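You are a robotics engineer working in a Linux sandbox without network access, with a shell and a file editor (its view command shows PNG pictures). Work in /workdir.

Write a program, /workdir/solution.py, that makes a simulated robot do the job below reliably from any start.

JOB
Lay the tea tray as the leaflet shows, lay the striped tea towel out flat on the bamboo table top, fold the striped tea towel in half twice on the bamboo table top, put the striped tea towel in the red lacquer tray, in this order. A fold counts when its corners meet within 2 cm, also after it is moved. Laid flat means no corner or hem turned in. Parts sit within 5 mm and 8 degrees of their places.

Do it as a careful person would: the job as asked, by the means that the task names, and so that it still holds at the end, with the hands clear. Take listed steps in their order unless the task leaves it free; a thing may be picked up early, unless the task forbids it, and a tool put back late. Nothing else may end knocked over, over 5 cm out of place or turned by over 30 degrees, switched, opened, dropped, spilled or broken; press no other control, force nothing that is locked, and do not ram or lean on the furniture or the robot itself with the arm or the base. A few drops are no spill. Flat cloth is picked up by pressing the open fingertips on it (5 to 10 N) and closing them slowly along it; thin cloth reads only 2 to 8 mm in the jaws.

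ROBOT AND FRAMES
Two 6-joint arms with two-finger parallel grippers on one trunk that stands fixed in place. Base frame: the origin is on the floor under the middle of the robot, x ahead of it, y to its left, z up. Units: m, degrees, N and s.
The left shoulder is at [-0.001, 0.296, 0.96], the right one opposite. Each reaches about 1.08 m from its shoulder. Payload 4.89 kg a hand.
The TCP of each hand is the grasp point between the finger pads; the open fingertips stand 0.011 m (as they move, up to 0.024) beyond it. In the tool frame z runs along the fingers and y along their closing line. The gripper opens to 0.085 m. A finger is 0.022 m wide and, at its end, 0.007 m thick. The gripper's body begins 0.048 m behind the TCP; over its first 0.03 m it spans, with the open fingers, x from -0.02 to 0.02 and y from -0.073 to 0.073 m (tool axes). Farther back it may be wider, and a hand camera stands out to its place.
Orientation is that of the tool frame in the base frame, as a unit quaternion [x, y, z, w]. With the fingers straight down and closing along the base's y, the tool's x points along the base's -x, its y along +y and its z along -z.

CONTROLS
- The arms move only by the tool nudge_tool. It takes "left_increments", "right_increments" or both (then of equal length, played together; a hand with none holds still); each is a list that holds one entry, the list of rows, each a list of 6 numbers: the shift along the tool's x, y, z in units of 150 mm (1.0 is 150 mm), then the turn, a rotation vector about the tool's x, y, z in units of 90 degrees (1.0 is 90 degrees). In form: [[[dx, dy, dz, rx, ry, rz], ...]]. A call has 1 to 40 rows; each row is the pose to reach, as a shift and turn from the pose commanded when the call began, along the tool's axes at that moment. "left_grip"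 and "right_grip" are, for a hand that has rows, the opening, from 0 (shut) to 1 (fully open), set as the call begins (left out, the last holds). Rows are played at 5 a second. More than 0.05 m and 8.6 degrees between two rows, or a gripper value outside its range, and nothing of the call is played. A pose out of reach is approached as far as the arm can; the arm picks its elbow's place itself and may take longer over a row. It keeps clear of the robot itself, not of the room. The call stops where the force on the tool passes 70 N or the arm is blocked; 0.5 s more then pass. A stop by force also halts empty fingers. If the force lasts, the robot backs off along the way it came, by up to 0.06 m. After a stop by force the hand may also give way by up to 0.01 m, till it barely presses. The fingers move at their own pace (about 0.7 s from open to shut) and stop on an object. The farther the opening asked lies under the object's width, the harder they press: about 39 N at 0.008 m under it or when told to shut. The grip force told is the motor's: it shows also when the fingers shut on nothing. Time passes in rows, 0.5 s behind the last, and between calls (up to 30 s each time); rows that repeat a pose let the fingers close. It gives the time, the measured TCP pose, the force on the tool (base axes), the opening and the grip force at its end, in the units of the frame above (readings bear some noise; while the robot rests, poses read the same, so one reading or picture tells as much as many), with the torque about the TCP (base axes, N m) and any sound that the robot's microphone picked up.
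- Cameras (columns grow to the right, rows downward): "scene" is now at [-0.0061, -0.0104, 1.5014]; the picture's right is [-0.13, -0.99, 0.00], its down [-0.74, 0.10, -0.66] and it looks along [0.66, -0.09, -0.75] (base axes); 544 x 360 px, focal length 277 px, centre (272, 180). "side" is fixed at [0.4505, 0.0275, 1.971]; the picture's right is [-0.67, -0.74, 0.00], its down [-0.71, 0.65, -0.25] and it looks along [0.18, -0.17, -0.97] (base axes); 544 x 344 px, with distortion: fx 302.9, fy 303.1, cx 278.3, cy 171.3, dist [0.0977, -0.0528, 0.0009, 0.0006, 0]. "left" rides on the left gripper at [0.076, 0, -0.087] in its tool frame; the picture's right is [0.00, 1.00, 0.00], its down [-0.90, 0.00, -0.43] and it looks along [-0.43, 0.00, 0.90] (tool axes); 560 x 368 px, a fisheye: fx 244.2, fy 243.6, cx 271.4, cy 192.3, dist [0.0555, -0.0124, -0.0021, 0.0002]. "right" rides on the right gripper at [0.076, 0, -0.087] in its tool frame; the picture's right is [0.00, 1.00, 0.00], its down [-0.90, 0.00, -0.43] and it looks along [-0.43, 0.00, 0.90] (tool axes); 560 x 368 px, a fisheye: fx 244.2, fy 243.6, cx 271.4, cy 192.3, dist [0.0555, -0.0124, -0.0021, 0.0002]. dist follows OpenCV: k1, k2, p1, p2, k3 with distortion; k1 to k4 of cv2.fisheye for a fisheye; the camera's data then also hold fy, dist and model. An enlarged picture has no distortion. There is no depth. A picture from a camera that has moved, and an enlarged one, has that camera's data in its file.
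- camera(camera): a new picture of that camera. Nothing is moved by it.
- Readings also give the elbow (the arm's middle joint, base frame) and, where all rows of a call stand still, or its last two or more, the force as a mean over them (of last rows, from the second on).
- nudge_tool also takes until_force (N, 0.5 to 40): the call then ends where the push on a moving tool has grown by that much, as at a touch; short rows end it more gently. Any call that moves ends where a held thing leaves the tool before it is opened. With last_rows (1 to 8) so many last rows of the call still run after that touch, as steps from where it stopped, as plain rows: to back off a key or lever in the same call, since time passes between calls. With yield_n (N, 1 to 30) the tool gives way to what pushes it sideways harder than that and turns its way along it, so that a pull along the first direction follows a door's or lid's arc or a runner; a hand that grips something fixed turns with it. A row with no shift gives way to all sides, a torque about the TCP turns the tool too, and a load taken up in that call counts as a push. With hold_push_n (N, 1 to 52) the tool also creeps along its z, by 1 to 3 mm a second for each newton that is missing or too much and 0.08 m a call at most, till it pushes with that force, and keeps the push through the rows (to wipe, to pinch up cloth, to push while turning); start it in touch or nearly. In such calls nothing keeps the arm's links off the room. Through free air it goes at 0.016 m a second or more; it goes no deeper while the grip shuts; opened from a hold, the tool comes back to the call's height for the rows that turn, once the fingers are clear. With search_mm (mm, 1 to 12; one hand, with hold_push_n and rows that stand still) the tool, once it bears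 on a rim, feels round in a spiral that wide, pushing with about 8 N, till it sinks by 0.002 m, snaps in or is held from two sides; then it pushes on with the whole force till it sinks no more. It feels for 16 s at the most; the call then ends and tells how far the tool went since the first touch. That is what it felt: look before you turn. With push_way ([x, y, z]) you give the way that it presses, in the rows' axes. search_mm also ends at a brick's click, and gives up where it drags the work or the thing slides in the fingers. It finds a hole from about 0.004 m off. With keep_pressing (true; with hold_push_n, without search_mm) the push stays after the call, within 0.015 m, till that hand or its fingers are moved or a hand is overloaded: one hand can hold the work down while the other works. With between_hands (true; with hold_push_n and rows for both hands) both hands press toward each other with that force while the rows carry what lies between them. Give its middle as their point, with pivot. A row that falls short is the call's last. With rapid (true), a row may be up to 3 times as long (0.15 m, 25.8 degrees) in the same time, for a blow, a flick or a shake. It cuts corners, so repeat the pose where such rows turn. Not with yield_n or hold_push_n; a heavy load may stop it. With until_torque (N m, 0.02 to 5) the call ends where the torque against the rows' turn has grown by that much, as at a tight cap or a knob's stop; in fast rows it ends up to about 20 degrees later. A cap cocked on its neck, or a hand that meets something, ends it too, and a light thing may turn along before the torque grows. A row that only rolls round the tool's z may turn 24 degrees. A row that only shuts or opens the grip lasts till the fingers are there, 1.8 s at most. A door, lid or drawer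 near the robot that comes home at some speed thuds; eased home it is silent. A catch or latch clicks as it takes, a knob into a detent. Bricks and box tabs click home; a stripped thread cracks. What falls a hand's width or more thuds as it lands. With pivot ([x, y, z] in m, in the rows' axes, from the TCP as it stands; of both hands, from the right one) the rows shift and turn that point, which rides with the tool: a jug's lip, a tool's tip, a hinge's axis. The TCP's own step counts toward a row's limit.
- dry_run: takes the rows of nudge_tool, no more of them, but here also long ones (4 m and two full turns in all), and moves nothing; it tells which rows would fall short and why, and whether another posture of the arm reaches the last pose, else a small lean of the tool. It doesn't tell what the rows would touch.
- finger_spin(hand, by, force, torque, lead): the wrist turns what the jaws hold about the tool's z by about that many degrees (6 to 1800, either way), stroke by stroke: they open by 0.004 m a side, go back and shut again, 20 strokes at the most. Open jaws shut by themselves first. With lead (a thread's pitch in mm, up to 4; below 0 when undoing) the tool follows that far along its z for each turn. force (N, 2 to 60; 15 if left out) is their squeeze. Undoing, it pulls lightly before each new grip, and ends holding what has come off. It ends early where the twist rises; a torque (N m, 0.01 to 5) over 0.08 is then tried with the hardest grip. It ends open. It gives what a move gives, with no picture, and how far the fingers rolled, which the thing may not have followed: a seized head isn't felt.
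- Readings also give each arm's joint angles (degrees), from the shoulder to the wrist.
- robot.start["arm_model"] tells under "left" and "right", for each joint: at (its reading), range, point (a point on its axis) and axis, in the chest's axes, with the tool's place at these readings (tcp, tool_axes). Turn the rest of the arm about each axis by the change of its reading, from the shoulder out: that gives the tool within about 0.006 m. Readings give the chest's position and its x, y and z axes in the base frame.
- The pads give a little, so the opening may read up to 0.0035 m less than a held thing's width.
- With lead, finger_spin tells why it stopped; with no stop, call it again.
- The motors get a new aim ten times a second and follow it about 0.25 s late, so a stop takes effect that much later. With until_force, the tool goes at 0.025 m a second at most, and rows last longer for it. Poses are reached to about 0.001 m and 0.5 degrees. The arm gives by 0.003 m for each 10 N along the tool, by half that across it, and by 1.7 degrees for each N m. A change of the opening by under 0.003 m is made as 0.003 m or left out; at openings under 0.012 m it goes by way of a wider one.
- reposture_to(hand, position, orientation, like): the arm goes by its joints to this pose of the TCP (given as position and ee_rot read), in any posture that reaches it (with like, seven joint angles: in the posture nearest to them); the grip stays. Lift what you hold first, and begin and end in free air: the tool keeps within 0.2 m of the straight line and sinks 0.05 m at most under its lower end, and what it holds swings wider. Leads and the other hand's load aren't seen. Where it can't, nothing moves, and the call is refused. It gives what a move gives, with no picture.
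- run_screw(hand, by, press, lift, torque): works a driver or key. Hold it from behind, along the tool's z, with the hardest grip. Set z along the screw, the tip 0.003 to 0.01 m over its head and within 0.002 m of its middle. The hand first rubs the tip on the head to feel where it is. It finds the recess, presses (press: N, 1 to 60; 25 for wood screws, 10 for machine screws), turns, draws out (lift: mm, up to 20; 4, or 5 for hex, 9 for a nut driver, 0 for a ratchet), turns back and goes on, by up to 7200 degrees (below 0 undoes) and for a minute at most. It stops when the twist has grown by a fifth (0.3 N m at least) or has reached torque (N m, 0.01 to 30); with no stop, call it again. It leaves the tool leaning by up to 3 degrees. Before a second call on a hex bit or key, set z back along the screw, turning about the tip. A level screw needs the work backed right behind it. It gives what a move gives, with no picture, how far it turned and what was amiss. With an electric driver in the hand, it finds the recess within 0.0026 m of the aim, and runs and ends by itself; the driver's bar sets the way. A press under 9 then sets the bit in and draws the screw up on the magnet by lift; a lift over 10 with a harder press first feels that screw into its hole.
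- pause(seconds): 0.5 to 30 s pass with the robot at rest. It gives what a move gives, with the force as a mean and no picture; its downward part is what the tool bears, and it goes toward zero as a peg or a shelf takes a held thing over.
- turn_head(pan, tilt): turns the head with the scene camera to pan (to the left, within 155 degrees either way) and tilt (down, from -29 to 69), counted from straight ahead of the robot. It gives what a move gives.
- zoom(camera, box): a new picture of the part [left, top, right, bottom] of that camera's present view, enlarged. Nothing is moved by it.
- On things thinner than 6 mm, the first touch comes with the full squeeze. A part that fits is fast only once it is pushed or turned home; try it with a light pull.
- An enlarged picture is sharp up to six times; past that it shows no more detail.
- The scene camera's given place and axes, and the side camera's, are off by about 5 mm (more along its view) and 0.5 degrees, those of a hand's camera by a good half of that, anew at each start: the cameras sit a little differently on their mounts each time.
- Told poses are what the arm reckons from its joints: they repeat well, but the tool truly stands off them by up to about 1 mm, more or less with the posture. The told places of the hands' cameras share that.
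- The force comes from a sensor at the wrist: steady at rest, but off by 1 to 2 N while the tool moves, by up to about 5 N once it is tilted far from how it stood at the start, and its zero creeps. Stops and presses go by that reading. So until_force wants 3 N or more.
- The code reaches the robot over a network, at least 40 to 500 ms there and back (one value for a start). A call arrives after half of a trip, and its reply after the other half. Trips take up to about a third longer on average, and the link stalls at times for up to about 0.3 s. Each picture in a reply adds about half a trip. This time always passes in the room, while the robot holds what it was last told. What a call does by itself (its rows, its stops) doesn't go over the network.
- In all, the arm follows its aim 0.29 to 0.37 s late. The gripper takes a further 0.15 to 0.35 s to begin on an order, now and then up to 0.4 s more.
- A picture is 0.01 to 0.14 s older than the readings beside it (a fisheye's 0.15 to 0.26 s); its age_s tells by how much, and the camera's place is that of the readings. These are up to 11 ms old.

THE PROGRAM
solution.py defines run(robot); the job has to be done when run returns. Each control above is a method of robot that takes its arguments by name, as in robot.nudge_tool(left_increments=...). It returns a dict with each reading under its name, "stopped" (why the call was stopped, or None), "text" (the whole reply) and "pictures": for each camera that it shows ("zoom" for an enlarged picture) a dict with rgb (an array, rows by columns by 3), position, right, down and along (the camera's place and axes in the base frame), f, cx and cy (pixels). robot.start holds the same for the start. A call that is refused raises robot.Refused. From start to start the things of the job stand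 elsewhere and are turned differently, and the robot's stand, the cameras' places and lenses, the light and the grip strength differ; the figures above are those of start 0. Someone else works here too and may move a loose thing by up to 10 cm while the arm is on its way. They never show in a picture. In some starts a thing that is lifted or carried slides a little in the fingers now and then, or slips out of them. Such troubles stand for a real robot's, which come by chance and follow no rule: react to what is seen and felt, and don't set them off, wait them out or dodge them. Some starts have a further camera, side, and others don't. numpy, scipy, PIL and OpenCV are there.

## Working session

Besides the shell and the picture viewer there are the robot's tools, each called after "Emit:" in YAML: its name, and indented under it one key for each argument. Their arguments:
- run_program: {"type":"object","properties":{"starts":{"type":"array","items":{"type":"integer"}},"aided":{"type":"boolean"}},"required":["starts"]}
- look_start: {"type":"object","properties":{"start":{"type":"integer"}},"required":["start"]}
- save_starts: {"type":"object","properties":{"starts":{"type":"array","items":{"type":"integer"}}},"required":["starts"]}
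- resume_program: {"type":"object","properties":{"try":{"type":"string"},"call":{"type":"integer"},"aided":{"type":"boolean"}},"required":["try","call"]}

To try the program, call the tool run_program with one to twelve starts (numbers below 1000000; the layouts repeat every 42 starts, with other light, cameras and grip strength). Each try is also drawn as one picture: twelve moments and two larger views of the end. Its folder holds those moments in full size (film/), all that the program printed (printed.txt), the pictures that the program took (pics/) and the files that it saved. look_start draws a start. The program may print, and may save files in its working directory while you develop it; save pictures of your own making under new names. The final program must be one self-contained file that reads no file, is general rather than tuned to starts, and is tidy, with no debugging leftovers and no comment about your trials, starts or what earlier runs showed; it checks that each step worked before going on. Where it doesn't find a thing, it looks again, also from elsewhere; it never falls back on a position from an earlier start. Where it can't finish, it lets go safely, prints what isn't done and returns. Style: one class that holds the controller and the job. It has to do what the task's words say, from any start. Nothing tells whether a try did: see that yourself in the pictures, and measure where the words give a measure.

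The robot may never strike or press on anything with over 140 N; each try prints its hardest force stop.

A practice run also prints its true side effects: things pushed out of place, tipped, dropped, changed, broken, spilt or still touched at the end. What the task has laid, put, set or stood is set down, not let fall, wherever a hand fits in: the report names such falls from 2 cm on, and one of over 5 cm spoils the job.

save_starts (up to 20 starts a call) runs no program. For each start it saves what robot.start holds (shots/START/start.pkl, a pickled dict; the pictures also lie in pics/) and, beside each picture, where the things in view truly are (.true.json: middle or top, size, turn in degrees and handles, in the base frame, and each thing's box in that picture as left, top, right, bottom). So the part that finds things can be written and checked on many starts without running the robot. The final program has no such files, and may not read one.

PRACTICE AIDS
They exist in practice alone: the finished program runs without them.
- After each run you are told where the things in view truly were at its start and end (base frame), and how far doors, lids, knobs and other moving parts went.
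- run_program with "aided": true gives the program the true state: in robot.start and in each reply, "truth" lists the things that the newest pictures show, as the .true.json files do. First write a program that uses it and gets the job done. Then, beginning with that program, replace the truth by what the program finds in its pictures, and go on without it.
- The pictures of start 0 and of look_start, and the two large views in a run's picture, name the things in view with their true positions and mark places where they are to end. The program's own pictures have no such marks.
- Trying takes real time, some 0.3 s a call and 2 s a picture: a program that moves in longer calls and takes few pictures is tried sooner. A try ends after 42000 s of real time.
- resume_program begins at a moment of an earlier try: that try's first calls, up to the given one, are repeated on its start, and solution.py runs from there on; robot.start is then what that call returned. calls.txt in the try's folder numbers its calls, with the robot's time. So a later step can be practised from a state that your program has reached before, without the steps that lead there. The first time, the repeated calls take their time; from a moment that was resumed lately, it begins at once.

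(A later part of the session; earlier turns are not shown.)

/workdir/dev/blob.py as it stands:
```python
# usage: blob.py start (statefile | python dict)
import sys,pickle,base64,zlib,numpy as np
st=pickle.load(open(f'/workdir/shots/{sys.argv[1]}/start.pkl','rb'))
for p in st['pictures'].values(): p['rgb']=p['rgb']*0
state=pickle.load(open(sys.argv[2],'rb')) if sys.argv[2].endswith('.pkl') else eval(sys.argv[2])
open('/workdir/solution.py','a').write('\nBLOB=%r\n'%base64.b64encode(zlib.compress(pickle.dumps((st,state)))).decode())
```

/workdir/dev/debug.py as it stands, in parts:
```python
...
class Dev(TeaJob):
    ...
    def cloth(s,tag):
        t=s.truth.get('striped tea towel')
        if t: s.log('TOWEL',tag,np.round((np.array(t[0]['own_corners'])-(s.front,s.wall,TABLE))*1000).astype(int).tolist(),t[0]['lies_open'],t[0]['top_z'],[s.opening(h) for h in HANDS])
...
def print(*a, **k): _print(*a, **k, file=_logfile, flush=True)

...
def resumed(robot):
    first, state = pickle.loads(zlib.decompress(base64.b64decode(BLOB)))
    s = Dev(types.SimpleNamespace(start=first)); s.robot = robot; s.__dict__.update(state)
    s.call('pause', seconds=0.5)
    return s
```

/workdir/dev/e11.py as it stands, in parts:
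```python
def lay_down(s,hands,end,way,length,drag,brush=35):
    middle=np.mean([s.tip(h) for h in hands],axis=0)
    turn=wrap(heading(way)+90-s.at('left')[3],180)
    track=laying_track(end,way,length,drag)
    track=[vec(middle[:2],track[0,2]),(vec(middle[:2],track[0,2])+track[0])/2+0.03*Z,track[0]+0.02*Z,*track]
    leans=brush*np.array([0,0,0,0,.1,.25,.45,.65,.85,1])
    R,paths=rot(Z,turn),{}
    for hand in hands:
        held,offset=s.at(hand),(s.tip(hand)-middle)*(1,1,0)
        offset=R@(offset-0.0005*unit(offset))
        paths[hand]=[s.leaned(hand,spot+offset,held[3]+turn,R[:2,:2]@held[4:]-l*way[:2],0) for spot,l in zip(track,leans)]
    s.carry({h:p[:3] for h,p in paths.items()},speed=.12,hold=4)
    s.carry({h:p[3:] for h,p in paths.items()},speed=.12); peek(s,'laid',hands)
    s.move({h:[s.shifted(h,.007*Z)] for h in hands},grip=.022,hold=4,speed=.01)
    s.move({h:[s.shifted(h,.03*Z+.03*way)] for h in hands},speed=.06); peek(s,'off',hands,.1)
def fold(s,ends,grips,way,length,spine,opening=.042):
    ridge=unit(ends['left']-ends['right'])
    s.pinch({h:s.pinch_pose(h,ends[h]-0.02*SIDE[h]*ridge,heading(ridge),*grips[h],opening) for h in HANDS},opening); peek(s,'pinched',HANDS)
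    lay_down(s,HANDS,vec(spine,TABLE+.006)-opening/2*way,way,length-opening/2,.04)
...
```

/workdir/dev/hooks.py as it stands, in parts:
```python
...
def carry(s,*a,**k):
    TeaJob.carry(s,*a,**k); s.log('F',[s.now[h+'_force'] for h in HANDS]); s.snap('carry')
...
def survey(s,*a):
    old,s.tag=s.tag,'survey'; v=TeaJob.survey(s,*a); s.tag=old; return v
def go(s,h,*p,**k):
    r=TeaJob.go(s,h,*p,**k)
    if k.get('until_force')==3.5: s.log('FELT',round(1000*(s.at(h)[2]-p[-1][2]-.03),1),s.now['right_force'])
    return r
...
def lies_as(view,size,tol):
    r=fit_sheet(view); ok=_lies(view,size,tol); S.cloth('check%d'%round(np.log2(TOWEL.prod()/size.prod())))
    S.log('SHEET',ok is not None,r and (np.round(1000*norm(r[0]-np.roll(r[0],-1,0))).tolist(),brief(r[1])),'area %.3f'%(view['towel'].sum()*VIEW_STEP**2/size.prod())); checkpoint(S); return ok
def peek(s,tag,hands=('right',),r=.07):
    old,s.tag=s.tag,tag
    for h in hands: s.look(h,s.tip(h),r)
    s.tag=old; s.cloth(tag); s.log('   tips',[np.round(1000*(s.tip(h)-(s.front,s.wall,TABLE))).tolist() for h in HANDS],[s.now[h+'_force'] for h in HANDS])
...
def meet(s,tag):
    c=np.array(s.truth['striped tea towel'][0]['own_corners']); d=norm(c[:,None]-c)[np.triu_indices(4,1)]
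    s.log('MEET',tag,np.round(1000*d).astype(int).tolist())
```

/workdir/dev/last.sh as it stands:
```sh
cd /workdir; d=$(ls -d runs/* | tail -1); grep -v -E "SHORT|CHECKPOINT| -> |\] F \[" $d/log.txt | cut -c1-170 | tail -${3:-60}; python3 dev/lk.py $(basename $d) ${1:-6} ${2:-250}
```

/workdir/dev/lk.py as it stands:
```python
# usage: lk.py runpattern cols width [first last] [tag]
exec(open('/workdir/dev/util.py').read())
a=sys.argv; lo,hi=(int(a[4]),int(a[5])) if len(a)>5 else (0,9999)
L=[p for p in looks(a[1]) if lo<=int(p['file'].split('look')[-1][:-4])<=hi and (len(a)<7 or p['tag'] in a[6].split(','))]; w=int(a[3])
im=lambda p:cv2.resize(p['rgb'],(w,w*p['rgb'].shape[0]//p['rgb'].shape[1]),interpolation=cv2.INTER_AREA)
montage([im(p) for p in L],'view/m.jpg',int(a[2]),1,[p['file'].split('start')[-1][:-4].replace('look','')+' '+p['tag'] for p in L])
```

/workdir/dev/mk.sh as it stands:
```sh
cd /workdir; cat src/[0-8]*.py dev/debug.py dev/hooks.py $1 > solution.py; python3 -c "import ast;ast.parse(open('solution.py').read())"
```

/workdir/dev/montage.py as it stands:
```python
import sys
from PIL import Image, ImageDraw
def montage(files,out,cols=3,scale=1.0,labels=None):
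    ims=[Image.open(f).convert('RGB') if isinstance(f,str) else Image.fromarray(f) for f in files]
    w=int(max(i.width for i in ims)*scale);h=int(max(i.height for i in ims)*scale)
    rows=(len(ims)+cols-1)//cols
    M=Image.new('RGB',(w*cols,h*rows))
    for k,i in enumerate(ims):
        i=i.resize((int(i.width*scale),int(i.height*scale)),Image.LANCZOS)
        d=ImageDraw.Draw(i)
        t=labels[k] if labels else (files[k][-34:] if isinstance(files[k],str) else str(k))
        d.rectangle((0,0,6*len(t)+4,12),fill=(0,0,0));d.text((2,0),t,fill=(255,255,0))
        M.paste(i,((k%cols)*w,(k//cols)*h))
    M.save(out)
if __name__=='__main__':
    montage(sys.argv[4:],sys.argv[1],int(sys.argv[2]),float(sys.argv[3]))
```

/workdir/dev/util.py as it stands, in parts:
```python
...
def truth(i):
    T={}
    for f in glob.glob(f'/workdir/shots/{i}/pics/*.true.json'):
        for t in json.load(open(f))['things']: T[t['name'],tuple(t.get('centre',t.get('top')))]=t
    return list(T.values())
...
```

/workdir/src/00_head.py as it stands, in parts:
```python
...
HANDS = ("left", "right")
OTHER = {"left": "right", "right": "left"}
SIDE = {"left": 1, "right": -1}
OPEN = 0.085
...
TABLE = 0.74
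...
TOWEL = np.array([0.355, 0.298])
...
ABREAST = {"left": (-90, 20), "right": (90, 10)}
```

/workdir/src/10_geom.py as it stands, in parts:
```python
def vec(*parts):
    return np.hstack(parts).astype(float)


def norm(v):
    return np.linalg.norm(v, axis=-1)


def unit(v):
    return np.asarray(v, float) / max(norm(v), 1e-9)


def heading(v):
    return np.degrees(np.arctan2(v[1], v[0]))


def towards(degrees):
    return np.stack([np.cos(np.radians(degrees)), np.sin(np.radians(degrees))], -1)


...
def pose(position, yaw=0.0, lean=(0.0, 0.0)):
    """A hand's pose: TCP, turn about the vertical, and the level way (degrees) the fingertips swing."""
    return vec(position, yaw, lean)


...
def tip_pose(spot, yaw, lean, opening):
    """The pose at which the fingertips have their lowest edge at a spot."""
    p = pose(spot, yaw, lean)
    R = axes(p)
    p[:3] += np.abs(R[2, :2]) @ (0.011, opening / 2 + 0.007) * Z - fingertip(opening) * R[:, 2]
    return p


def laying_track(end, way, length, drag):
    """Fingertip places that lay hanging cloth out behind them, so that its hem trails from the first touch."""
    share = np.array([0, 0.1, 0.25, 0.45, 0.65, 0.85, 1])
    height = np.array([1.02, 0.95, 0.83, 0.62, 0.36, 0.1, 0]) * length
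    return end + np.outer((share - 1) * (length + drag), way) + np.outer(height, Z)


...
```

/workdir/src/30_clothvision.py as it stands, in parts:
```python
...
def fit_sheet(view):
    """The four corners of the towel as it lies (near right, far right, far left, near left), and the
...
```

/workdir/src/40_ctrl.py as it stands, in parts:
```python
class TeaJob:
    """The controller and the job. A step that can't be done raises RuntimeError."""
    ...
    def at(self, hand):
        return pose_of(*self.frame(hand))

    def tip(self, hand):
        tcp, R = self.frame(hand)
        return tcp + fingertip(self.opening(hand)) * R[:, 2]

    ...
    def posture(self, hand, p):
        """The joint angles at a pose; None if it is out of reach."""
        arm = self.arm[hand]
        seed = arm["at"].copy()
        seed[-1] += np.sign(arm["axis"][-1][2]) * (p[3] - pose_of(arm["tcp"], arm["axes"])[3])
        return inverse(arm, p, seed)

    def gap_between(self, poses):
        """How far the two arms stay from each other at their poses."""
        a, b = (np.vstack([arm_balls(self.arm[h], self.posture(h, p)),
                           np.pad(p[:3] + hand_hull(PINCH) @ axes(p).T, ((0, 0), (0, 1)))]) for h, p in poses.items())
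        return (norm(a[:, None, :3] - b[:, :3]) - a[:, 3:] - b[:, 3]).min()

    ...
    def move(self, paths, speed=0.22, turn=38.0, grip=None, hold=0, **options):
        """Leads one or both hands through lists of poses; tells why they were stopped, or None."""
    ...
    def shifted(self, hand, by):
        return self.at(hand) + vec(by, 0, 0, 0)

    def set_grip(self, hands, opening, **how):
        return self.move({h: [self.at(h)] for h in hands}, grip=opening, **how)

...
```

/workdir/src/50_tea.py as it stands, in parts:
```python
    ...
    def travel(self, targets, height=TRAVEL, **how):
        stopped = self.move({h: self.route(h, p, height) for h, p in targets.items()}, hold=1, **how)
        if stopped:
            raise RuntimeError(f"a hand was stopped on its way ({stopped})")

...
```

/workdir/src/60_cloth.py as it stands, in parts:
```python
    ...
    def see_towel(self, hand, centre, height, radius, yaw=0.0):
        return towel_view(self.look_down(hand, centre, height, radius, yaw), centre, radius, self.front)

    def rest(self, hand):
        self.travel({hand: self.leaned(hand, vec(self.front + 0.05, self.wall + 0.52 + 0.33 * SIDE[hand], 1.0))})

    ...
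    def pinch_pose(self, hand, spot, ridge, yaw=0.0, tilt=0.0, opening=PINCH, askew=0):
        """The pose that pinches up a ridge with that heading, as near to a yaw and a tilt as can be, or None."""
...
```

View /workdir/view/m.jpg

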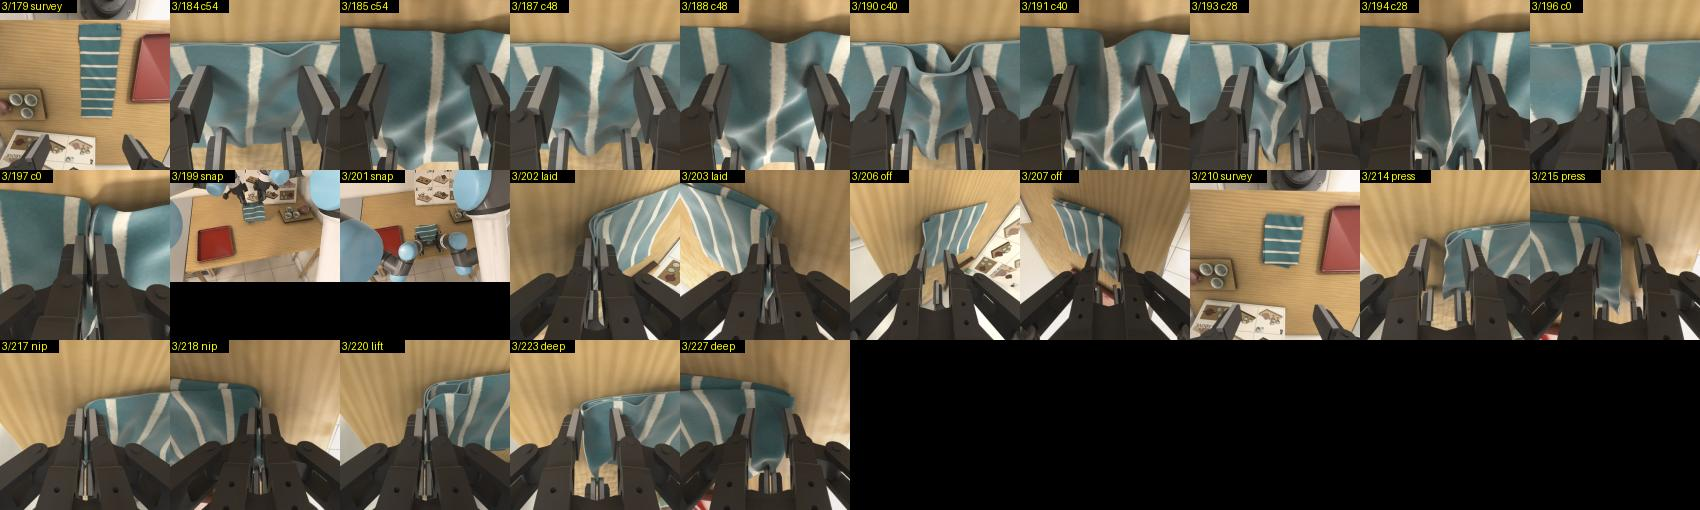

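```bash
cd /workdir
cat dev/t22.py | head -20; cat > dev/t23.py <<'E'
exec(open('/workdir/dev/util.py').read())
import types
exec(''.join(open(f).read() for f in sorted(glob.glob('/workdir/src/[4-8]*.py'))))
s=TeaJob(types.SimpleNamespace(start=pickle.load(open('shots/3/start.pkl','rb'))))
print(s.arm['left']['range'].tolist(), s.arm['right']['range'].tolist())
for near in HANDS:
  for tn,tf in ((0,0),(10,0),(20,0),(10,10),(20,10),(20,20)):
    row=[]
    for x,y in ((.47,-.2),(.47,-.1),(.48,.1),(.48,.28),(.67,-.2),(.67,-.1),(.68,.1),(.68,.28),(.84,0),(.84,.15),(.84,.28)):
        P={near:tip_pose(vec(x-.069,y,TABLE+.02),0,(tn,0),0),OTHER[near]:tip_pose(vec(x+.069,y,TABLE+.02),-180*SIDE[OTHER[near]],(-tf,0),0)}
        bad=[h[0] for h,p in P.items() if s.posture(h,p) is None]
        row.append('%4s'%(''.join(bad) or int(1000*s.gap_between(P))))
    print(near,tn,tf,*row)
for i in range(32):
    T={t['name']:t for t in truth(i)}
    if 'red lacquer tray' in T: print(T['red lacquer tray']['centre'][:2],T['red lacquer tray']['yaw'],end='; ')
E
python3 dev/t23.py
```

```text
exec(open('/workdir/dev/util.py').read())
exec(''.join(open(f).read() for f in sorted(glob.glob('/workdir/src/[4-8]*.py'))))
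import types
V=dict(corner=.05)
class Fake(TeaJob):
    def pinch(s,p,o=0): print('   pinch',{h:None if q is None else (q-vec(s.front,s.lane,TABLE,0,0,0)).round(3).tolist() for h,q in p.items()},round(s.gap_between(p),3))
def job(d):
    i=d.split('start')[1]; s=Fake(types.SimpleNamespace(start=pickle.load(open(f'/workdir/shots/{i}/start.pkl','rb'))))
    s.__dict__.update(pickle.load(open(sorted(glob.glob(d+'/state*'))[-1],'rb')))
    if isinstance(s.seated,list): s.seated={k:f for k,(_,f) in enumerate(s.seated)}
    return s
if __name__=='__main__':
 for d in sorted(glob.glob('/workdir/runs/012*')):
  if not glob.glob(d+'/state*'): continue
  s=job(d); print(d,s.front,s.lane); n=0;m=0
  for f in sorted(glob.glob(d+'/look*.pkl')):
    p=pickle.load(open(f,'rb'))
    if p['tag']!='survey': continue
    v=towel_view(lookpic(f),vec(s.front+.2,s.lane),.31,s.front); n+=1
    if lies_open(v):
[[-170.0, 170.0], [-95.0, 112.0], [2.0, 164.0], [-66.0, 273.0], [-170.0, 170.0], [-175.0, 175.0]] [[-170.0, 170.0], [-95.0, 112.0], [2.0, 164.0], [-66.0, 273.0], [-170.0, 170.0], [-175.0, 175.0]]
left 0 0  -71  -51  -18    0    r  -61  -35    r    r    r    r
left 10 0  -31  -17   11   32    r  -25   -4    r    r    r    r
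left 20 0   10   21   46   65    r   14   32    r    r    r    r
left 10 10   17   26   48   66    r   21   36    r    r    r    r
left 20 10   60   68   87  104    r   63   77    r    r    r    r
left 20 20  110  115  118    r    r  113    r    r    r    r    r
right 0 0   -6  -18  -51    l    l  -34  -62    l    l  -72   rl
right 10 0   24   12  -18    l    l   -3  -25    l    l  -32   rl
right 20 0   58   47   20    l    l   33   14    l    l    9   rl
right 10 10   59   49   25    l    l   37   21    l    l    l   rl
right 20 10   98   88   67    l    l   77   63    l    l    l   rl
right 20 20  118  118  115    l    l    l  113    l    l    l   rl
[0.635, 0.181] -89.0; [0.742, 0.211] -95.0; [0.639, 0.199] -103.0; [0.545, 0.129] -88.0; [0.718, 0.2] -95.0; [0.781, 0.077] -109.0; [0.725, 0.075] -86.0; [0.665, 0.193] -81.0; [0.585, 0.105] -95.0; [0.696, 0.198] -98.0; [0.689, 0.199] -96.0; [0.645, 0.167] -83.0; [0.649, 0.164] -88.0; [0.619, 0.125] -114.0; [0.759, 0.112] -93.0; [0.617, 0.18] -109.0; [0.66, 0.197] -88.0; [0.793, 0.146] -102.0; [0.626, 0.116] -81.0; [0.64, 0.129] -89.0; [0.641, 0.124] -98.0; [0.555, 0.069] -98.0; [0.731, 0.19] -104.0; [0.733, 0.145] -91.0; [0.529, 0.182] -87.0; [0.656, 0.184] -107.0; [0.723, 0.145] -100.0; [0.666, 0.101] -99.0; [0.656, 0.153] -94.0; [0.671, 0.155] -96.0; [0.622, 0.188] -72.0; 
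```

```bash
cd /workdir && cat > dev/t23.py <<'E'
exec(open('/workdir/dev/util.py').read())
import types
exec(''.join(open(f).read() for f in sorted(glob.glob('/workdir/src/[4-8]*.py'))))
for i in range(32):
  s=TeaJob(types.SimpleNamespace(start=pickle.load(open(f'shots/{i}/start.pkl','rb'))))
  T={t['name']:t for t in truth(i)}
  if 'red lacquer tray' not in T: continue
  c=np.array(T['red lacquer tray']['centre'][:2]); a=T['red lacquer tray']['yaw']+90; tb=T['bamboo table top']['top']; F=tb[0]-.345; W=tb[1]-.465
  out=[]
  for near in HANDS:
    for sg in (-1,1):
      g=[]
      for d,z in ((-.40,.17),(-.3,0),(-.15,0),(0,.02),(.07,0)):
        m=c+d*towards(a+90); r=towards(a)
        P={near:tip_pose(vec(m-.069*r,TABLE+z),a,10*r,0),OTHER[near]:tip_pose(vec(m+.069*r,TABLE+z),a+180*sg,-10*r,0)}
        bad=[h[0] for h,p in P.items() if s.posture(h,p) is None]
        g.append('%3s'%(''.join(bad) or int(1000*s.gap_between(P))))
      out.append(''.join(g))
  print('%2d F%.2f x%.2f y%.2f a%3d'%(i,F,c[0]-F,c[1],a),' |'.join(out))
E
python3 dev/t23.py
```

```text
 0 F0.49 x0.15 y0.18 a  1   r  r  r  r  r |  r 19 31  r  r |  l 41 28 17  l |  l  l  l  l  l
 1 F0.44 x0.30 y0.21 a -5   r  r  r  r  r | 19 25  r  r  r |  l  l 18  l  l |  l  l  l  l  l
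 2 F0.44 x0.20 y0.20 a-13   r  r  r  r  r | 26 38 55  r  r | 34 25  l  l  l |  l  l  l  l 17Traceback (most recent call last):
  File "/workdir/dev/t23.py", line 8, in <module>
    c=np.array(T['red lacquer tray']['centre'][:2]); a=T['red lacquer tray']['yaw']+90; tb=T['bamboo table top']['top']; F=tb[0]-.345; W=tb[1]-.465
                                                                                           ~^^^^^^^^^^^^^^^^^^^^
KeyError: 'bamboo table top'
```

```bash
cd /workdir && cat > dev/t24.py <<'E'
exec(open('/workdir/dev/util.py').read())
import types
exec(''.join(open(f).read() for f in sorted(glob.glob('/workdir/src/[4-8]*.py'))))
s=TeaJob(types.SimpleNamespace(start=pickle.load(open(f'shots/0/start.pkl','rb'))))
a=s.arm['right']; print(a['point'].round(3).tolist(),a['tcp'],a['at'])
for z in (0,.15,.3):
  for t in (-10,0,10,20,30,40):
    print(z,t,max(r for r in np.arange(.5,1.2,.01) if s.posture('right',tip_pose(vec(r,-.296,TABLE+z),0,(t,0),0)) is not None).round(2),end='; ')
  print()
E
python3 dev/t24.py
```

```text
[[0.06, -0.42, 0.96], [0.077, -0.283, 0.96], [-0.042, -0.4, 1.372], [0.336, -0.447, 1.278], [0.352, -0.321, 1.278], [0.451, -0.333, 1.178]] [ 0.4508 -0.3331  1.0364] [ -7.06 -14.06 117.88 103.79  89.96  -6.99]
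0 -10 0.91; 0 0 0.96; 0 10 1.01; 0 20 1.05; 0 30 1.08; 0 40 1.11; 
0.15 -10 0.88; 0.15 0 0.94; 0.15 10 0.99; 0.15 20 1.03; 0.15 30 1.07; 0.15 40 1.11; 
0.3 -10 0.83; 0.3 0 0.88; 0.3 10 0.94; 0.3 20 0.99; 0.3 30 1.04; 0.3 40 1.08; 
```

```bash
cd /workdir
cat > dev/e15.py <<'E'
FOLD,NIP=.040,.013
def pair(s,spot,span,a,tilts=(20,-10),brush=0,o=0):
    r=towards(a); w=towards(a+90)
    return {h:tip_pose(spot+vec(-SIDE[h]*span/2*r,0),a+180*(h=='right'),t*r-brush*w,o) for h,t in zip(HANDS,tilts)}
def paths(L): return {h:[p[h] for p in L] for h in HANDS}
def release(s,way):
    s.move({h:[s.shifted(h,.007*Z)] for h in HANDS},grip=.022,hold=4,speed=.01)
    s.move({h:[s.shifted(h,.03*Z+.01*way)] for h in HANDS},speed=.06); peek(s,'off',HANDS,.1)
def run(robot):
    global S
    s=S=resumed(robot)
    try:
        v=s.survey(); c=fit_sheet(v)[0]
        ends={'left':c[[2,3]].mean(0),'right':c[[0,1]].mean(0)}; ridge=unit(ends['left']-ends['right'])
        P={h:s.pinch_pose(h,ends[h]-.02*SIDE[h]*ridge,heading(ridge),*ABREAST[h],FOLD) for h in HANDS}
        s.travel({h:p+vec(.03*Z,0,0,0) for h,p in P.items()},TABLE+.1,grip=FOLD)
        s.move({h:[p+vec(.002*Z,0,0,0)] for h,p in P.items()},speed=.05); s.set_grip(P,None,hold=3,hold_push_n=10)
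        s.set_grip(P,0,hold=5,hold_push_n=10); s.cloth('pinched')
        m=(s.tip('left')+s.tip('right'))/2; span=norm(s.tip('left')-s.tip('right'))-.001; a0=heading(-ridge); a=-12; way=vec(towards(a+90),0)
        s.move({h:[s.shifted(h,.03*Z)] for h in HANDS},speed=.08); peek(s,'lift',HANDS)
        middle,turn=s.red_tray; end=vec(middle[0],middle[1]-.18,TABLE+.006)
        track=laying_track(end,way,TOWEL[0]/2-.015,.04)
        s.carry(paths([pair(s,vec(m[:2],track[0,2]+.02),span,a0),*[pair(s,track[0]+.02*Z,span,b) for b in np.linspace(a0,a,7)]]),speed=.12,hold=3)
        s.carry(paths([pair(s,t,span,a,brush=35*b) for t,b in zip(track,(0,.1,.25,.45,.65,.85,1))]),speed=.12); release(s,way)
        v=s.survey(); lies_as(v,TOWEL[::-1]/2,.012); meet(s,'f2'); c=fit_sheet(v)[0]
        a=heading(c[2]-c[3]); o=NIP+.009; span=TOWEL[1]/2-.032; spot=vec(c[2:].mean(0)-(NIP-o/2)*towards(a+90),TABLE+.001)
        s.travel(pair(s,spot+.03*Z,span,a,brush=10,o=o),TABLE+.1,grip=o)
        s.move(paths([pair(s,spot,span,a,brush=10,o=o)]),speed=.05,hold=2); peek(s,'press',HANDS,.05)
        s.set_grip(P,0,hold=5,hold_push_n=2); peek(s,'nip',HANDS,.05)
        w=vec(towards(turn+90),0); M=vec(middle,TABLE)
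        s.move(paths([pair(s,spot+.028*Z,span,a,brush=25)]),speed=.06); peek(s,'lift',HANDS)
        s.move(paths([pair(s,M-.03*w+.028*Z,span,(a+turn)/2,brush=25)]),speed=.06); peek(s,'rim',HANDS,.12)
        s.move(paths([pair(s,M+.072*w+.016*Z,span,turn,brush=25)]),speed=.06); peek(s,'in',HANDS,.12)
        release(s,w)
        s.rest('right'); lies_as(s.see_towel('left',middle,.35,.17),TOWEL[::-1]/2,.012); meet(s,'tray')
    except Exception: print(traceback.format_exc())
E
sh dev/mk.sh dev/e15.py; python3 dev/blob.py 3 runs/016_start3/state175.pkl
```

```text
(no output)
```

Emit:
resume_program:
  try: "016_start3"
  call: 185
  aided: true

```text
start 3: the program ran to its end; ended at 501 s after 45 calls; force stops 0; side effects: none; picture: runs/023_start3/film.png
truly, at the start (base frame, m): clay teapot middle [0.504, -0.56, 0.767], turned -89.0 degrees; teapot lid middle [0.438, -0.346, 0.754], turned 131.0 degrees; small tea cup middle [0.512, -0.445, 0.756], turned 67.0 degrees; small tea cup middle [0.432, -0.44, 0.756], turned -9.0 degrees; small tea cup middle [0.501, -0.226, 0.756], turned 33.0 degrees; striped tea towel middle [0.705, -0.121, 0.763], its own corners [[0.72, -0.003, 0.741], [0.67, -0.123, 0.741], [0.677, -0.247, 0.741], [0.837, -0.104, 0.741]], 26% lying open; towel tray top [0.545, 0.129, 0.744], turned -88.0 degrees; red lacquer tray middle [0.545, 0.129, 0.749], turned -88.0 degrees
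truly, at the end (base frame, m): clay teapot middle [0.685, -0.545, 0.785], turned -90.0 degrees; teapot lid middle [0.684, -0.545, 0.82], turned 131.0 degrees; small tea cup middle [0.71, -0.437, 0.774], turned 66.0 degrees; small tea cup middle [0.65, -0.467, 0.774], turned -11.0 degrees; small tea cup middle [0.652, -0.406, 0.774], turned 32.0 degrees; striped tea towel middle [0.535, -0.129, 0.747], its own corners [[0.44, -0.185, 0.741], [0.458, -0.179, 0.753], [0.47, -0.215, 0.748], [0.501, -0.199, 0.741]], 28% lying open; bamboo table top top [0.734, -0.17, 0.74], turned -90.0 degrees; towel tray top [0.545, 0.129, 0.744], turned -88.0 degrees; red lacquer tray middle [0.545, 0.129, 0.749], turned -88.0 degrees
```

```bash
cd /workdir; sh dev/last.sh 8 200 | grep -v tips; grep SHORT $(ls -d runs/* | tail -1)/log.txt | cut -c1-250
```

```text
[183|440s|101] TOWEL pinched [[354, 583, 5], [45, 573, 11], [29, 583, 1], [352, 581, 3]] 0.47 0.76 [0.0036, 0.0032]
[186|441s|122] TOWEL lift [[349, 584, 5], [45, 573, 11], [29, 582, 1], [349, 581, 3]] 0.46 0.784 [0.0024, 0.0032]
[188|449s|180] TOWEL carry [[48, 422, 33], [58, 370, 49], [90, 397, 7], [102, 419, 4]] 0.08 0.95 [0.0024, 0.0032]
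[190|453s|219] TOWEL carry [[57, 454, 1], [76, 457, 15], [87, 425, 9], [118, 440, 1]] 0.27 0.767 [0.0024, 0.0032]
[194|458s|255] TOWEL off [[57, 454, 1], [75, 457, 15], [87, 425, 9], [118, 440, 1]] 0.28 0.766 [0.0224, 0.022]
[197|468s|269] TOWEL check2 [[57, 454, 1], [75, 457, 15], [87, 425, 9], [118, 440, 1]] 0.28 0.766 [0.0224, 0.0853]
[197|468s|269] SHEET False ([169.0, 183.0, 145.0, 204.0], 0.0298) area 1.134
[197|468s|269] MEET f2 [23, 42, 63, 35, 48, 35]
[201|477s|291] TOWEL press [[57, 454, 1], [75, 457, 15], [87, 425, 9], [118, 440, 1]] 0.28 0.766 [0.0224, 0.0224]
[204|480s|316] TOWEL nip [[57, 454, 1], [75, 460, 13], [87, 424, 8], [118, 440, 1]] 0.28 0.766 [0.0, 0.0]
[207|483s|329] TOWEL lift [[57, 454, 1], [75, 460, 13], [87, 424, 8], [118, 440, 1]] 0.28 0.765 [0.0, 0.0]
[210|488s|338] TOWEL rim [[57, 454, 1], [75, 460, 13], [87, 424, 8], [118, 440, 1]] 0.28 0.765 [0.0, 0.0]
[213|491s|346] TOWEL in [[57, 454, 1], [75, 460, 13], [87, 424, 8], [118, 440, 1]] 0.28 0.765 [0.0, 0.0]
[217|496s|356] TOWEL off [[57, 454, 1], [75, 460, 13], [87, 424, 8], [118, 440, 1]] 0.28 0.765 [0.022, 0.022]
[219|500s|360] GAP -0.013930202902290634
[220|500s|361] TOWEL check2 [[57, 454, 1], [75, 460, 13], [87, 424, 8], [118, 440, 1]] 0.28 0.765 [0.0853, 0.022]
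[220|500s|361] SHEET False None area 0.016
[220|500s|361] MEET tray [22, 43, 63, 38, 49, 36]
[184|441s|114] SHORT left [0.5733, -0.0747, 0.7971, -90.8232, -0.0643, -20.2831] [0.5721, -0.0739, 0.7904, -90.7404, -0.2103, -19.9489] time_s: 441.0 | left_position: [0.5721, -0.0739, 0.7904] | left_ee_rot: [0.701, 0.692, -0.123, 0.122] | left_force
[184|441s|114] SHORT right [0.5716, -0.173, 0.7967, 89.4307, 0.3744, 10.0569] [0.5707, -0.1732, 0.7927, 89.5117, 0.0429, 10.0657] time_s: 441.0 | left_position: [0.5721, -0.0739, 0.7904] | left_ee_rot: [0.701, 0.692, -0.123, 0.122] | left_force: [-0.
[211|491s|343] SHORT left [0.4749, 0.21, 0.7835, 1.8183, 20.7832, -24.3528] [0.4761, 0.1864, 0.7866, 0.1191, 19.7533, -24.9288] time_s: 491.1 | left_position: [0.4761, 0.1864, 0.7866] | left_ee_rot: [-0.001, 0.962, -0.215, 0.17] | left_force: [-1.2, 
[211|491s|343] SHORT right [0.6041, 0.2142, 0.7828, 181.8183, -9.2017, -25.3047] [0.6048, 0.1804, 0.786, 179.4111, -10.1867, -24.6926] time_s: 491.1 | left_position: [0.4761, 0.1864, 0.7866] | left_ee_rot: [-0.001, 0.962, -0.215, 0.17] | left_force: 
[215|496s|353] SHORT left [0.4759, 0.1964, 0.8236, 0.1191, 19.7533, -24.9288] [0.4753, 0.1917, 0.8082, 0.1191, 19.7533, -24.9288] time_s: 496.4 | left_position: [0.4753, 0.1917, 0.8082] | left_ee_rot: [-0.001, 0.962, -0.215, 0.17] | left_force: [-0.7
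[215|496s|353] SHORT right [0.6038, 0.1904, 0.8224, 180.0, -9.9448, -24.7464] [0.603, 0.1806, 0.7976, 180.0, -9.9448, -24.7464] time_s: 496.4 | left_position: [0.4753, 0.1917, 0.8082] | left_ee_rot: [-0.001, 0.962, -0.215, 0.17] | left_force: [-0.7, 
[218|498s|358] SHORT right [0.433, -0.449, 1.0111, 0.0, 0.0, 0.0] [0.6016, 0.1794, 0.8296, 179.8823, -9.389, -24.3829] time_s: 498.5 | left_position: [0.4754, 0.1917, 0.8082] | left_ee_rot: [-0.001, 0.962, -0.215, 0.17] | left_force: [-0.8, -1.0, -1.
[219|500s|360] SHORT left [0.5851, 0.1299, 1.0011, 0.0, 0.0, 0.0] [0.5152, 0.1691, 0.9055, 0.2329, 12.7066, -15.9896] time_s: 500.2 | left_position: [0.5152, 0.1691, 0.9055] | left_ee_rot: [-0.002, 0.984, -0.139, 0.11] | left_force: [-0.7, -1.0, -1.2
```

View /workdir/view/m.jpg

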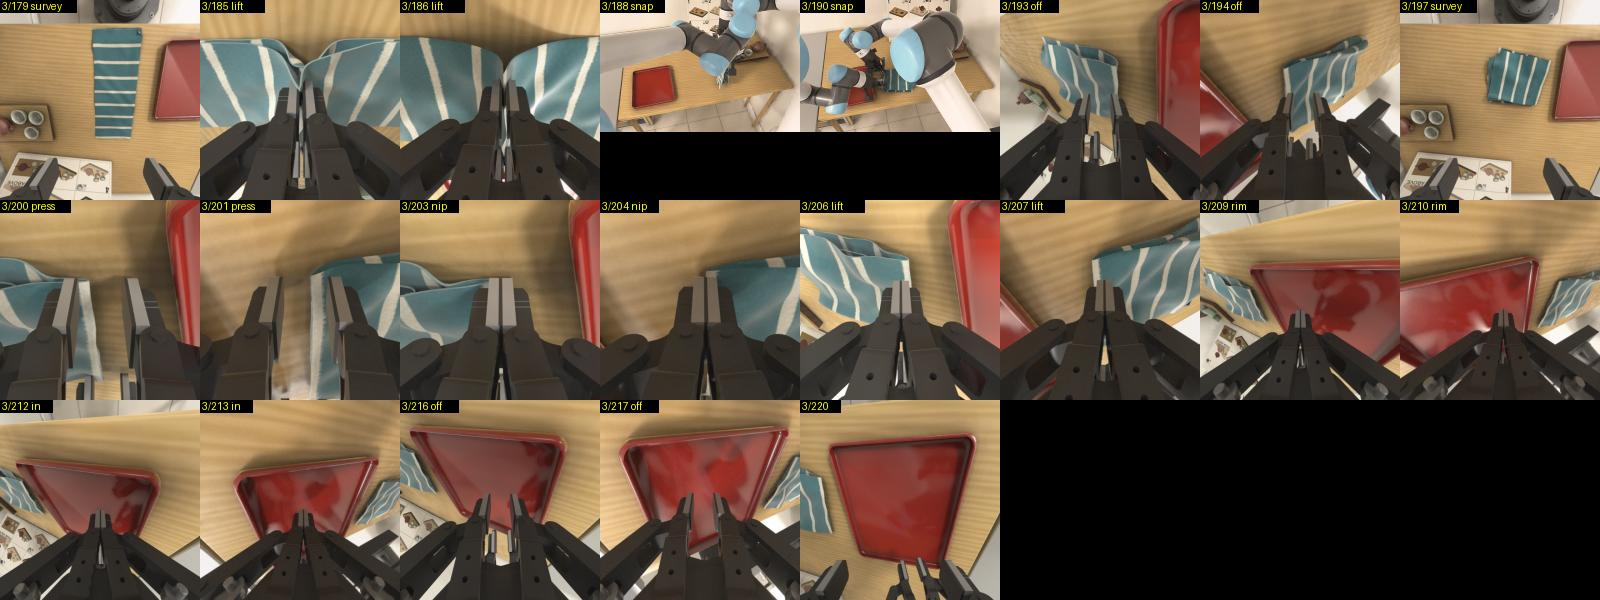

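```bash
cd /workdir
python3 - <<'E'
import pickle
for n in (213,217,220):
    p=pickle.load(open(f'/workdir/runs/023_start3/look{n}.pkl','rb')); t=p['now']['text']
    print([l for l in t.split('\n') if not any(k in l for k in('force','torque','chest','rot','width'))], p['now']['stopped'])
E
ls runs/023_start3 runs/023_start3/film | head -60 | tr '\n' ' '
```

```text
['time_s: 491.1', 'left_position: [0.4761, 0.1864, 0.7866]', 'left_joint angles: [-0.1, 25.5, 0.0, 145.7, 192.3, 65.6, 4.7]', 'left_elbow: [0.2431, 0.4132, 1.3441]', 'right_position: [0.6048, 0.1804, 0.786]', 'right_joint angles: [41.6, 83.5, 0.0, 1.4, 60.5, 101.3, -135.4]', 'right_elbow: [0.371, -0.1342, 1.008]', 'right hand out of reach, approached as far as the arm can: row 8 (row 8: joint 3 at its end (1 is at the shoulder); short by 0.007 m and 0.0 degrees)', "left joints allow a turn about the tool's z of: [180.0, -170.0]", "right joints allow a turn about the tool's z of: [310.0, -40.0]", 'head pan, tilt: [-11.8, 50.8]'] None
['time_s: 496.4', 'left_position: [0.4753, 0.1917, 0.8082]', 'left_joint angles: [-1.0, 20.2, 0.0, 146.0, 187.0, 65.2, 3.7]', 'left_elbow: [0.207, 0.416, 1.3591]', 'right_position: [0.603, 0.1806, 0.7976]', 'right_joint angles: [41.8, 82.6, 0.0, 1.5, 59.8, 101.5, -135.7]', 'right_elbow: [0.37, -0.134, 1.0149]', 'right hand out of reach, approached as far as the arm can: row 2 (row 2: joint 3 at its end (1 is at the shoulder); short by 0.011 m and 0.0 degrees)', "left joints allow a turn about the tool's z of: [170.0, -170.0]", "right joints allow a turn about the tool's z of: [310.0, -40.0]", 'head pan, tilt: [-11.8, 50.8]'] None
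['time_s: 500.2', 'left_position: [0.5152, 0.1691, 0.9055]', 'left_joint angles: [7.1, 6.4, 0.0, 128.4, 149.6, 75.9, 9.1]', 'left_elbow: [0.1061, 0.4069, 1.3821]', 'left hand out of reach, approached as far as the arm can: row 4 (row 4: the arm would meet the other arm; short by 0.026 m and 4.0 degrees)', 'right_position: [0.6014, 0.1792, 0.8295]', 'right_joint angles: [41.8, 78.9, 0.0, 4.6, 59.8, 101.6, -135.6]', 'right_elbow: [0.3659, -0.137, 1.042]', "left joints allow a turn about the tool's z of: [0.0, -160.0]", 'head pan, tilt: [-11.8, 50.8]'] None
runs/023_start3: calls.txt film film.png log.txt look179.pkl look185.pkl look186.pkl look188.pkl look190.pkl look193.pkl look194.pkl look197.pkl look200.pkl look201.pkl look203.pkl look204.pkl look206.pkl look207.pkl look209.pkl look210.pkl look212.pkl look213.pkl look216.pkl look217.pkl look220.pkl pics printed.txt solution.py state197.pkl state220.pkl  runs/023_start3/film: 00_416s.png 01_416s.png 02_440s.png 03_440s.png 04_440s.png 05_468s.png 06_468s.png 07_495s.png 08_495s.png 09_495s.png 10_501s.png 11_501s.png 
```

View /workdir/runs/023_start3/film.png

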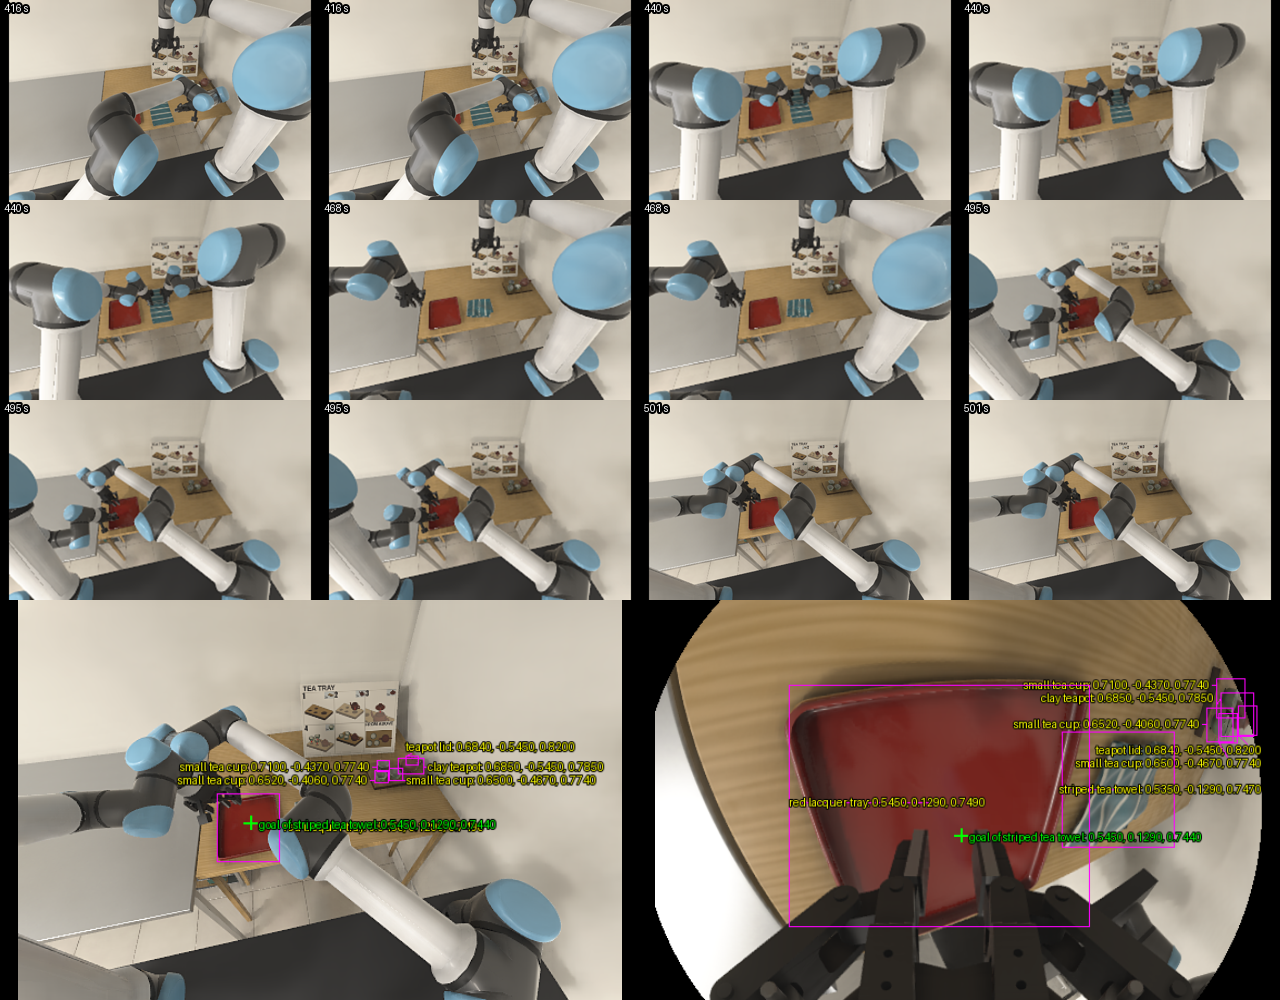

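```bash
cd /workdir
python3 - <<'E'
s=open('dev/e11.py').read()
s=s[:s.index('def fold(')].replace("; peek(s,'laid',hands)","").replace("; peek(s,'off',hands,.1)","; peek(s,'off',['left'],.1)")+'''
FOLD,NIP=.040,.021
def fold2(s,c):
    ends={'left':c[[2,3]].mean(0),'right':c[[0,1]].mean(0)}; ridge=unit(ends['left']-ends['right'])
    P={h:s.pinch_pose(h,ends[h]-.02*SIDE[h]*ridge,heading(ridge),*ABREAST[h],FOLD) for h in HANDS}
    s.travel({h:p+vec(.03*Z,0,0,0) for h,p in P.items()},TABLE+.1,grip=FOLD)
    for o in (.016,0):
        s.move({h:[p+vec(.002*Z,0,0,0)] for h,p in P.items()},speed=.05); s.set_grip(P,None,hold=3,hold_push_n=8)
        s.set_grip(P,o,hold=5,hold_push_n=8); peek(s,'shut',HANDS,.05)
        if o:
            s.move({h:[p+vec(.012*Z,0,0,0)] for h,p in P.items()},speed=.05,hold=1); s.set_grip(P,FOLD,hold=3); peek(s,'open',HANDS,.05)
    lay_down(s,HANDS,vec(s.front+.12,s.lane+.02,TABLE+.006),-X,TOWEL[0]/2-.03,.04)
def carry1(s,c):
    L=['left']; middle,turn=s.red_tray; w=vec(towards(turn+90),0); M=vec(middle,TABLE)
    s.rest('right'); a=heading(c[1]+c[2]-c[0]-c[3])
    s.travel({'left':tip_pose(vec(c.mean(0),TABLE+.03),a+90,(0,0),OPEN)},TABLE+.1,grip=OPEN)
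    s.go('left',s.shifted('left',-.021*Z),speed=.05); s.set_grip(L,None,hold=4,hold_push_n=4)
    p=pose(vec((M-.235*w)[:2],s.at('left')[2]),turn)
    s.go('left',p,speed=.05,turn=25,hold_push_n=4); s.go('left',s.shifted('left',.05*Z),speed=.1)
    v=s.see_towel('left',p[:2],.3,.16); lies_as(v,TOWEL[::-1]/2,.012); meet(s,'turned'); c=fit_sheet(v)[0]
    o=NIP+.009; spot=vec(c[2:].mean(0),TABLE+.001)-(NIP-o/2)*w
    Q=lambda spot,b,o=0:tip_pose(spot,turn,-b*w[:2],o)
    s.travel({'left':Q(spot+.03*Z,8,o)},TABLE+.1,grip=o); s.go('left',Q(spot,8,o),speed=.05,hold=2); peek(s,'press',L,.06)
    s.set_grip(L,0,hold=5,hold_push_n=4); peek(s,'nip',L,.06)
    s.go('left',Q(M-.11*w+.06*Z,20),speed=.06); peek(s,'lift',L,.12)
    s.go('left',Q(M-.03*w+.05*Z,30),speed=.06); peek(s,'rim',L,.12)
    s.go('left',Q(M+.03*w+.02*Z,35),Q(M+.082*w+.014*Z,35),speed=.06); peek(s,'in',L,.12)
    s.go('left',s.shifted('left',.007*Z),grip=.022,hold=4,speed=.01); s.go('left',s.shifted('left',.04*Z+.01*w),speed=.06)
    lies_as(s.see_towel('left',middle,.35,.17),TOWEL[::-1]/2,.012); meet(s,'tray')
def run(robot):
    global S
    s=S=resumed(robot)
    try:
        fold2(s,fit_sheet(s.survey())[0])
        v=s.survey(); lies_as(v,TOWEL/2,.012); meet(s,'f2'); carry1(s,fit_sheet(v)[0])
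    except Exception: print(traceback.format_exc())
'''
open('dev/e16.py','w').write(s)
E
sh dev/mk.sh dev/e16.py; python3 dev/blob.py 3 runs/016_start3/state175.pkl
```

```text
(no output)
```

Emit:
resume_program:
  try: "016_start3"
  call: 185
  aided: true

```text
start 3: the program ran to its end; ended at 523 s after 52 calls; force stops 0; side effects: none; picture: runs/024_start3/film.png
truly, at the start (base frame, m): clay teapot middle [0.504, -0.56, 0.767], turned -89.0 degrees; teapot lid middle [0.438, -0.346, 0.754], turned 131.0 degrees; small tea cup middle [0.512, -0.445, 0.756], turned 67.0 degrees; small tea cup middle [0.432, -0.44, 0.756], turned -9.0 degrees; small tea cup middle [0.501, -0.226, 0.756], turned 33.0 degrees; striped tea towel middle [0.705, -0.121, 0.763], its own corners [[0.72, -0.003, 0.741], [0.67, -0.123, 0.741], [0.677, -0.247, 0.741], [0.837, -0.104, 0.741]], 26% lying open; towel tray top [0.545, 0.129, 0.744], turned -88.0 degrees; red lacquer tray middle [0.545, 0.129, 0.749], turned -88.0 degrees
truly, at the end (base frame, m): clay teapot middle [0.685, -0.545, 0.785], turned -90.0 degrees; teapot lid middle [0.684, -0.545, 0.82], turned 131.0 degrees; small tea cup middle [0.71, -0.437, 0.774], turned 66.0 degrees; small tea cup middle [0.65, -0.467, 0.774], turned -11.0 degrees; small tea cup middle [0.652, -0.406, 0.774], turned 32.0 degrees; striped tea towel middle [0.556, 0.128, 0.748], its own corners [[0.637, 0.057, 0.753], [0.634, 0.056, 0.745], [0.633, 0.047, 0.749], [0.634, 0.049, 0.751]], 26% lying open; bamboo table top top [0.734, -0.17, 0.74], turned -90.0 degrees; towel tray top [0.547, 0.133, 0.744], turned -87.0 degrees; red lacquer tray middle [0.547, 0.133, 0.749], turned -87.0 degrees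; tea tray middle [0.684, -0.485, 0.751], turned -90.0 degrees
```

```bash
cd /workdir; sh dev/last.sh 9 190 | grep -v tips
```

```text
[185|437s|68] TOWEL shut [[356, 587, 5], [43, 574, 11], [29, 584, 1], [355, 585, 3]] 0.48 0.758 [0.014, 0.014]
[189|442s|87] TOWEL open [[357, 589, 5], [39, 575, 11], [25, 585, 1], [356, 586, 3]] 0.46 0.763 [0.0404, 0.0404]
[194|453s|169] TOWEL shut [[340, 580, 5], [56, 574, 10], [38, 583, 1], [339, 579, 3]] 0.42 0.768 [0.0044, 0.0036]
[196|458s|215] TOWEL carry [[330, 550, 23], [292, 541, 39], [302, 548, 20], [317, 553, 22]] 0.06 0.937 [0.0044, 0.0036]
[198|462s|256] TOWEL carry [[272, 551, 9], [249, 542, 1], [273, 551, 4], [272, 551, 6]] 0.23 0.772 [0.0044, 0.0036]
[201|468s|293] TOWEL off [[273, 551, 10], [249, 542, 1], [274, 551, 4], [273, 551, 6]] 0.26 0.761 [0.0216, 0.0224]
[204|477s|305] TOWEL check2 [[273, 551, 10], [249, 542, 1], [274, 551, 4], [273, 551, 6]] 0.26 0.761 [0.0216, 0.0853]
[204|477s|305] SHEET True ([179.0, 151.0, 179.0, 145.0], 0.0038) area 1.021
[204|477s|305] MEET f2 [27, 6, 4, 27, 26, 2]
[212|497s|369] TOWEL check2 [[244, 447, 10], [233, 470, 1], [244, 447, 4], [244, 448, 7]] 0.26 0.76 [0.0848, 0.0853]
[212|497s|369] SHEET True ([152.0, 182.0, 146.0, 180.0], 0.0025) area 1.039
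[212|497s|369] MEET turned [27, 6, 3, 26, 25, 3]
[215|502s|381] TOWEL press [[244, 447, 10], [233, 470, 1], [244, 447, 4], [244, 447, 7]] 0.26 0.76 [0.0304, 0.0853]
[217|505s|402] TOWEL nip [[246, 454, 12], [233, 471, 1], [245, 448, 4], [245, 449, 7]] 0.26 0.761 [0.002, 0.0853]
[219|508s|421] TOWEL lift [[251, 516, 11], [238, 533, 1], [250, 510, 4], [249, 511, 7]] 0.23 0.807 [0.0016, 0.0853]
[221|510s|443] TOWEL rim [[256, 587, 9], [241, 604, 1], [254, 582, 3], [254, 582, 5]] 0.25 0.799 [0.0016, 0.0853]
[223|514s|475] TOWEL in [[251, 691, 13], [248, 689, 5], [247, 681, 9], [248, 683, 11]] 0.26 0.765 [0.0016, 0.0853]
[227|522s|500] TOWEL check2 [[254, 696, 13], [251, 695, 5], [250, 686, 9], [251, 688, 11]] 0.26 0.764 [0.0848, 0.0853]
[227|522s|500] SHEET False ([153.0, 191.0, 148.0, 180.0], 0.005) area 1.070
[227|522s|500] MEET tray [9, 11, 9, 10, 9, 3]
```

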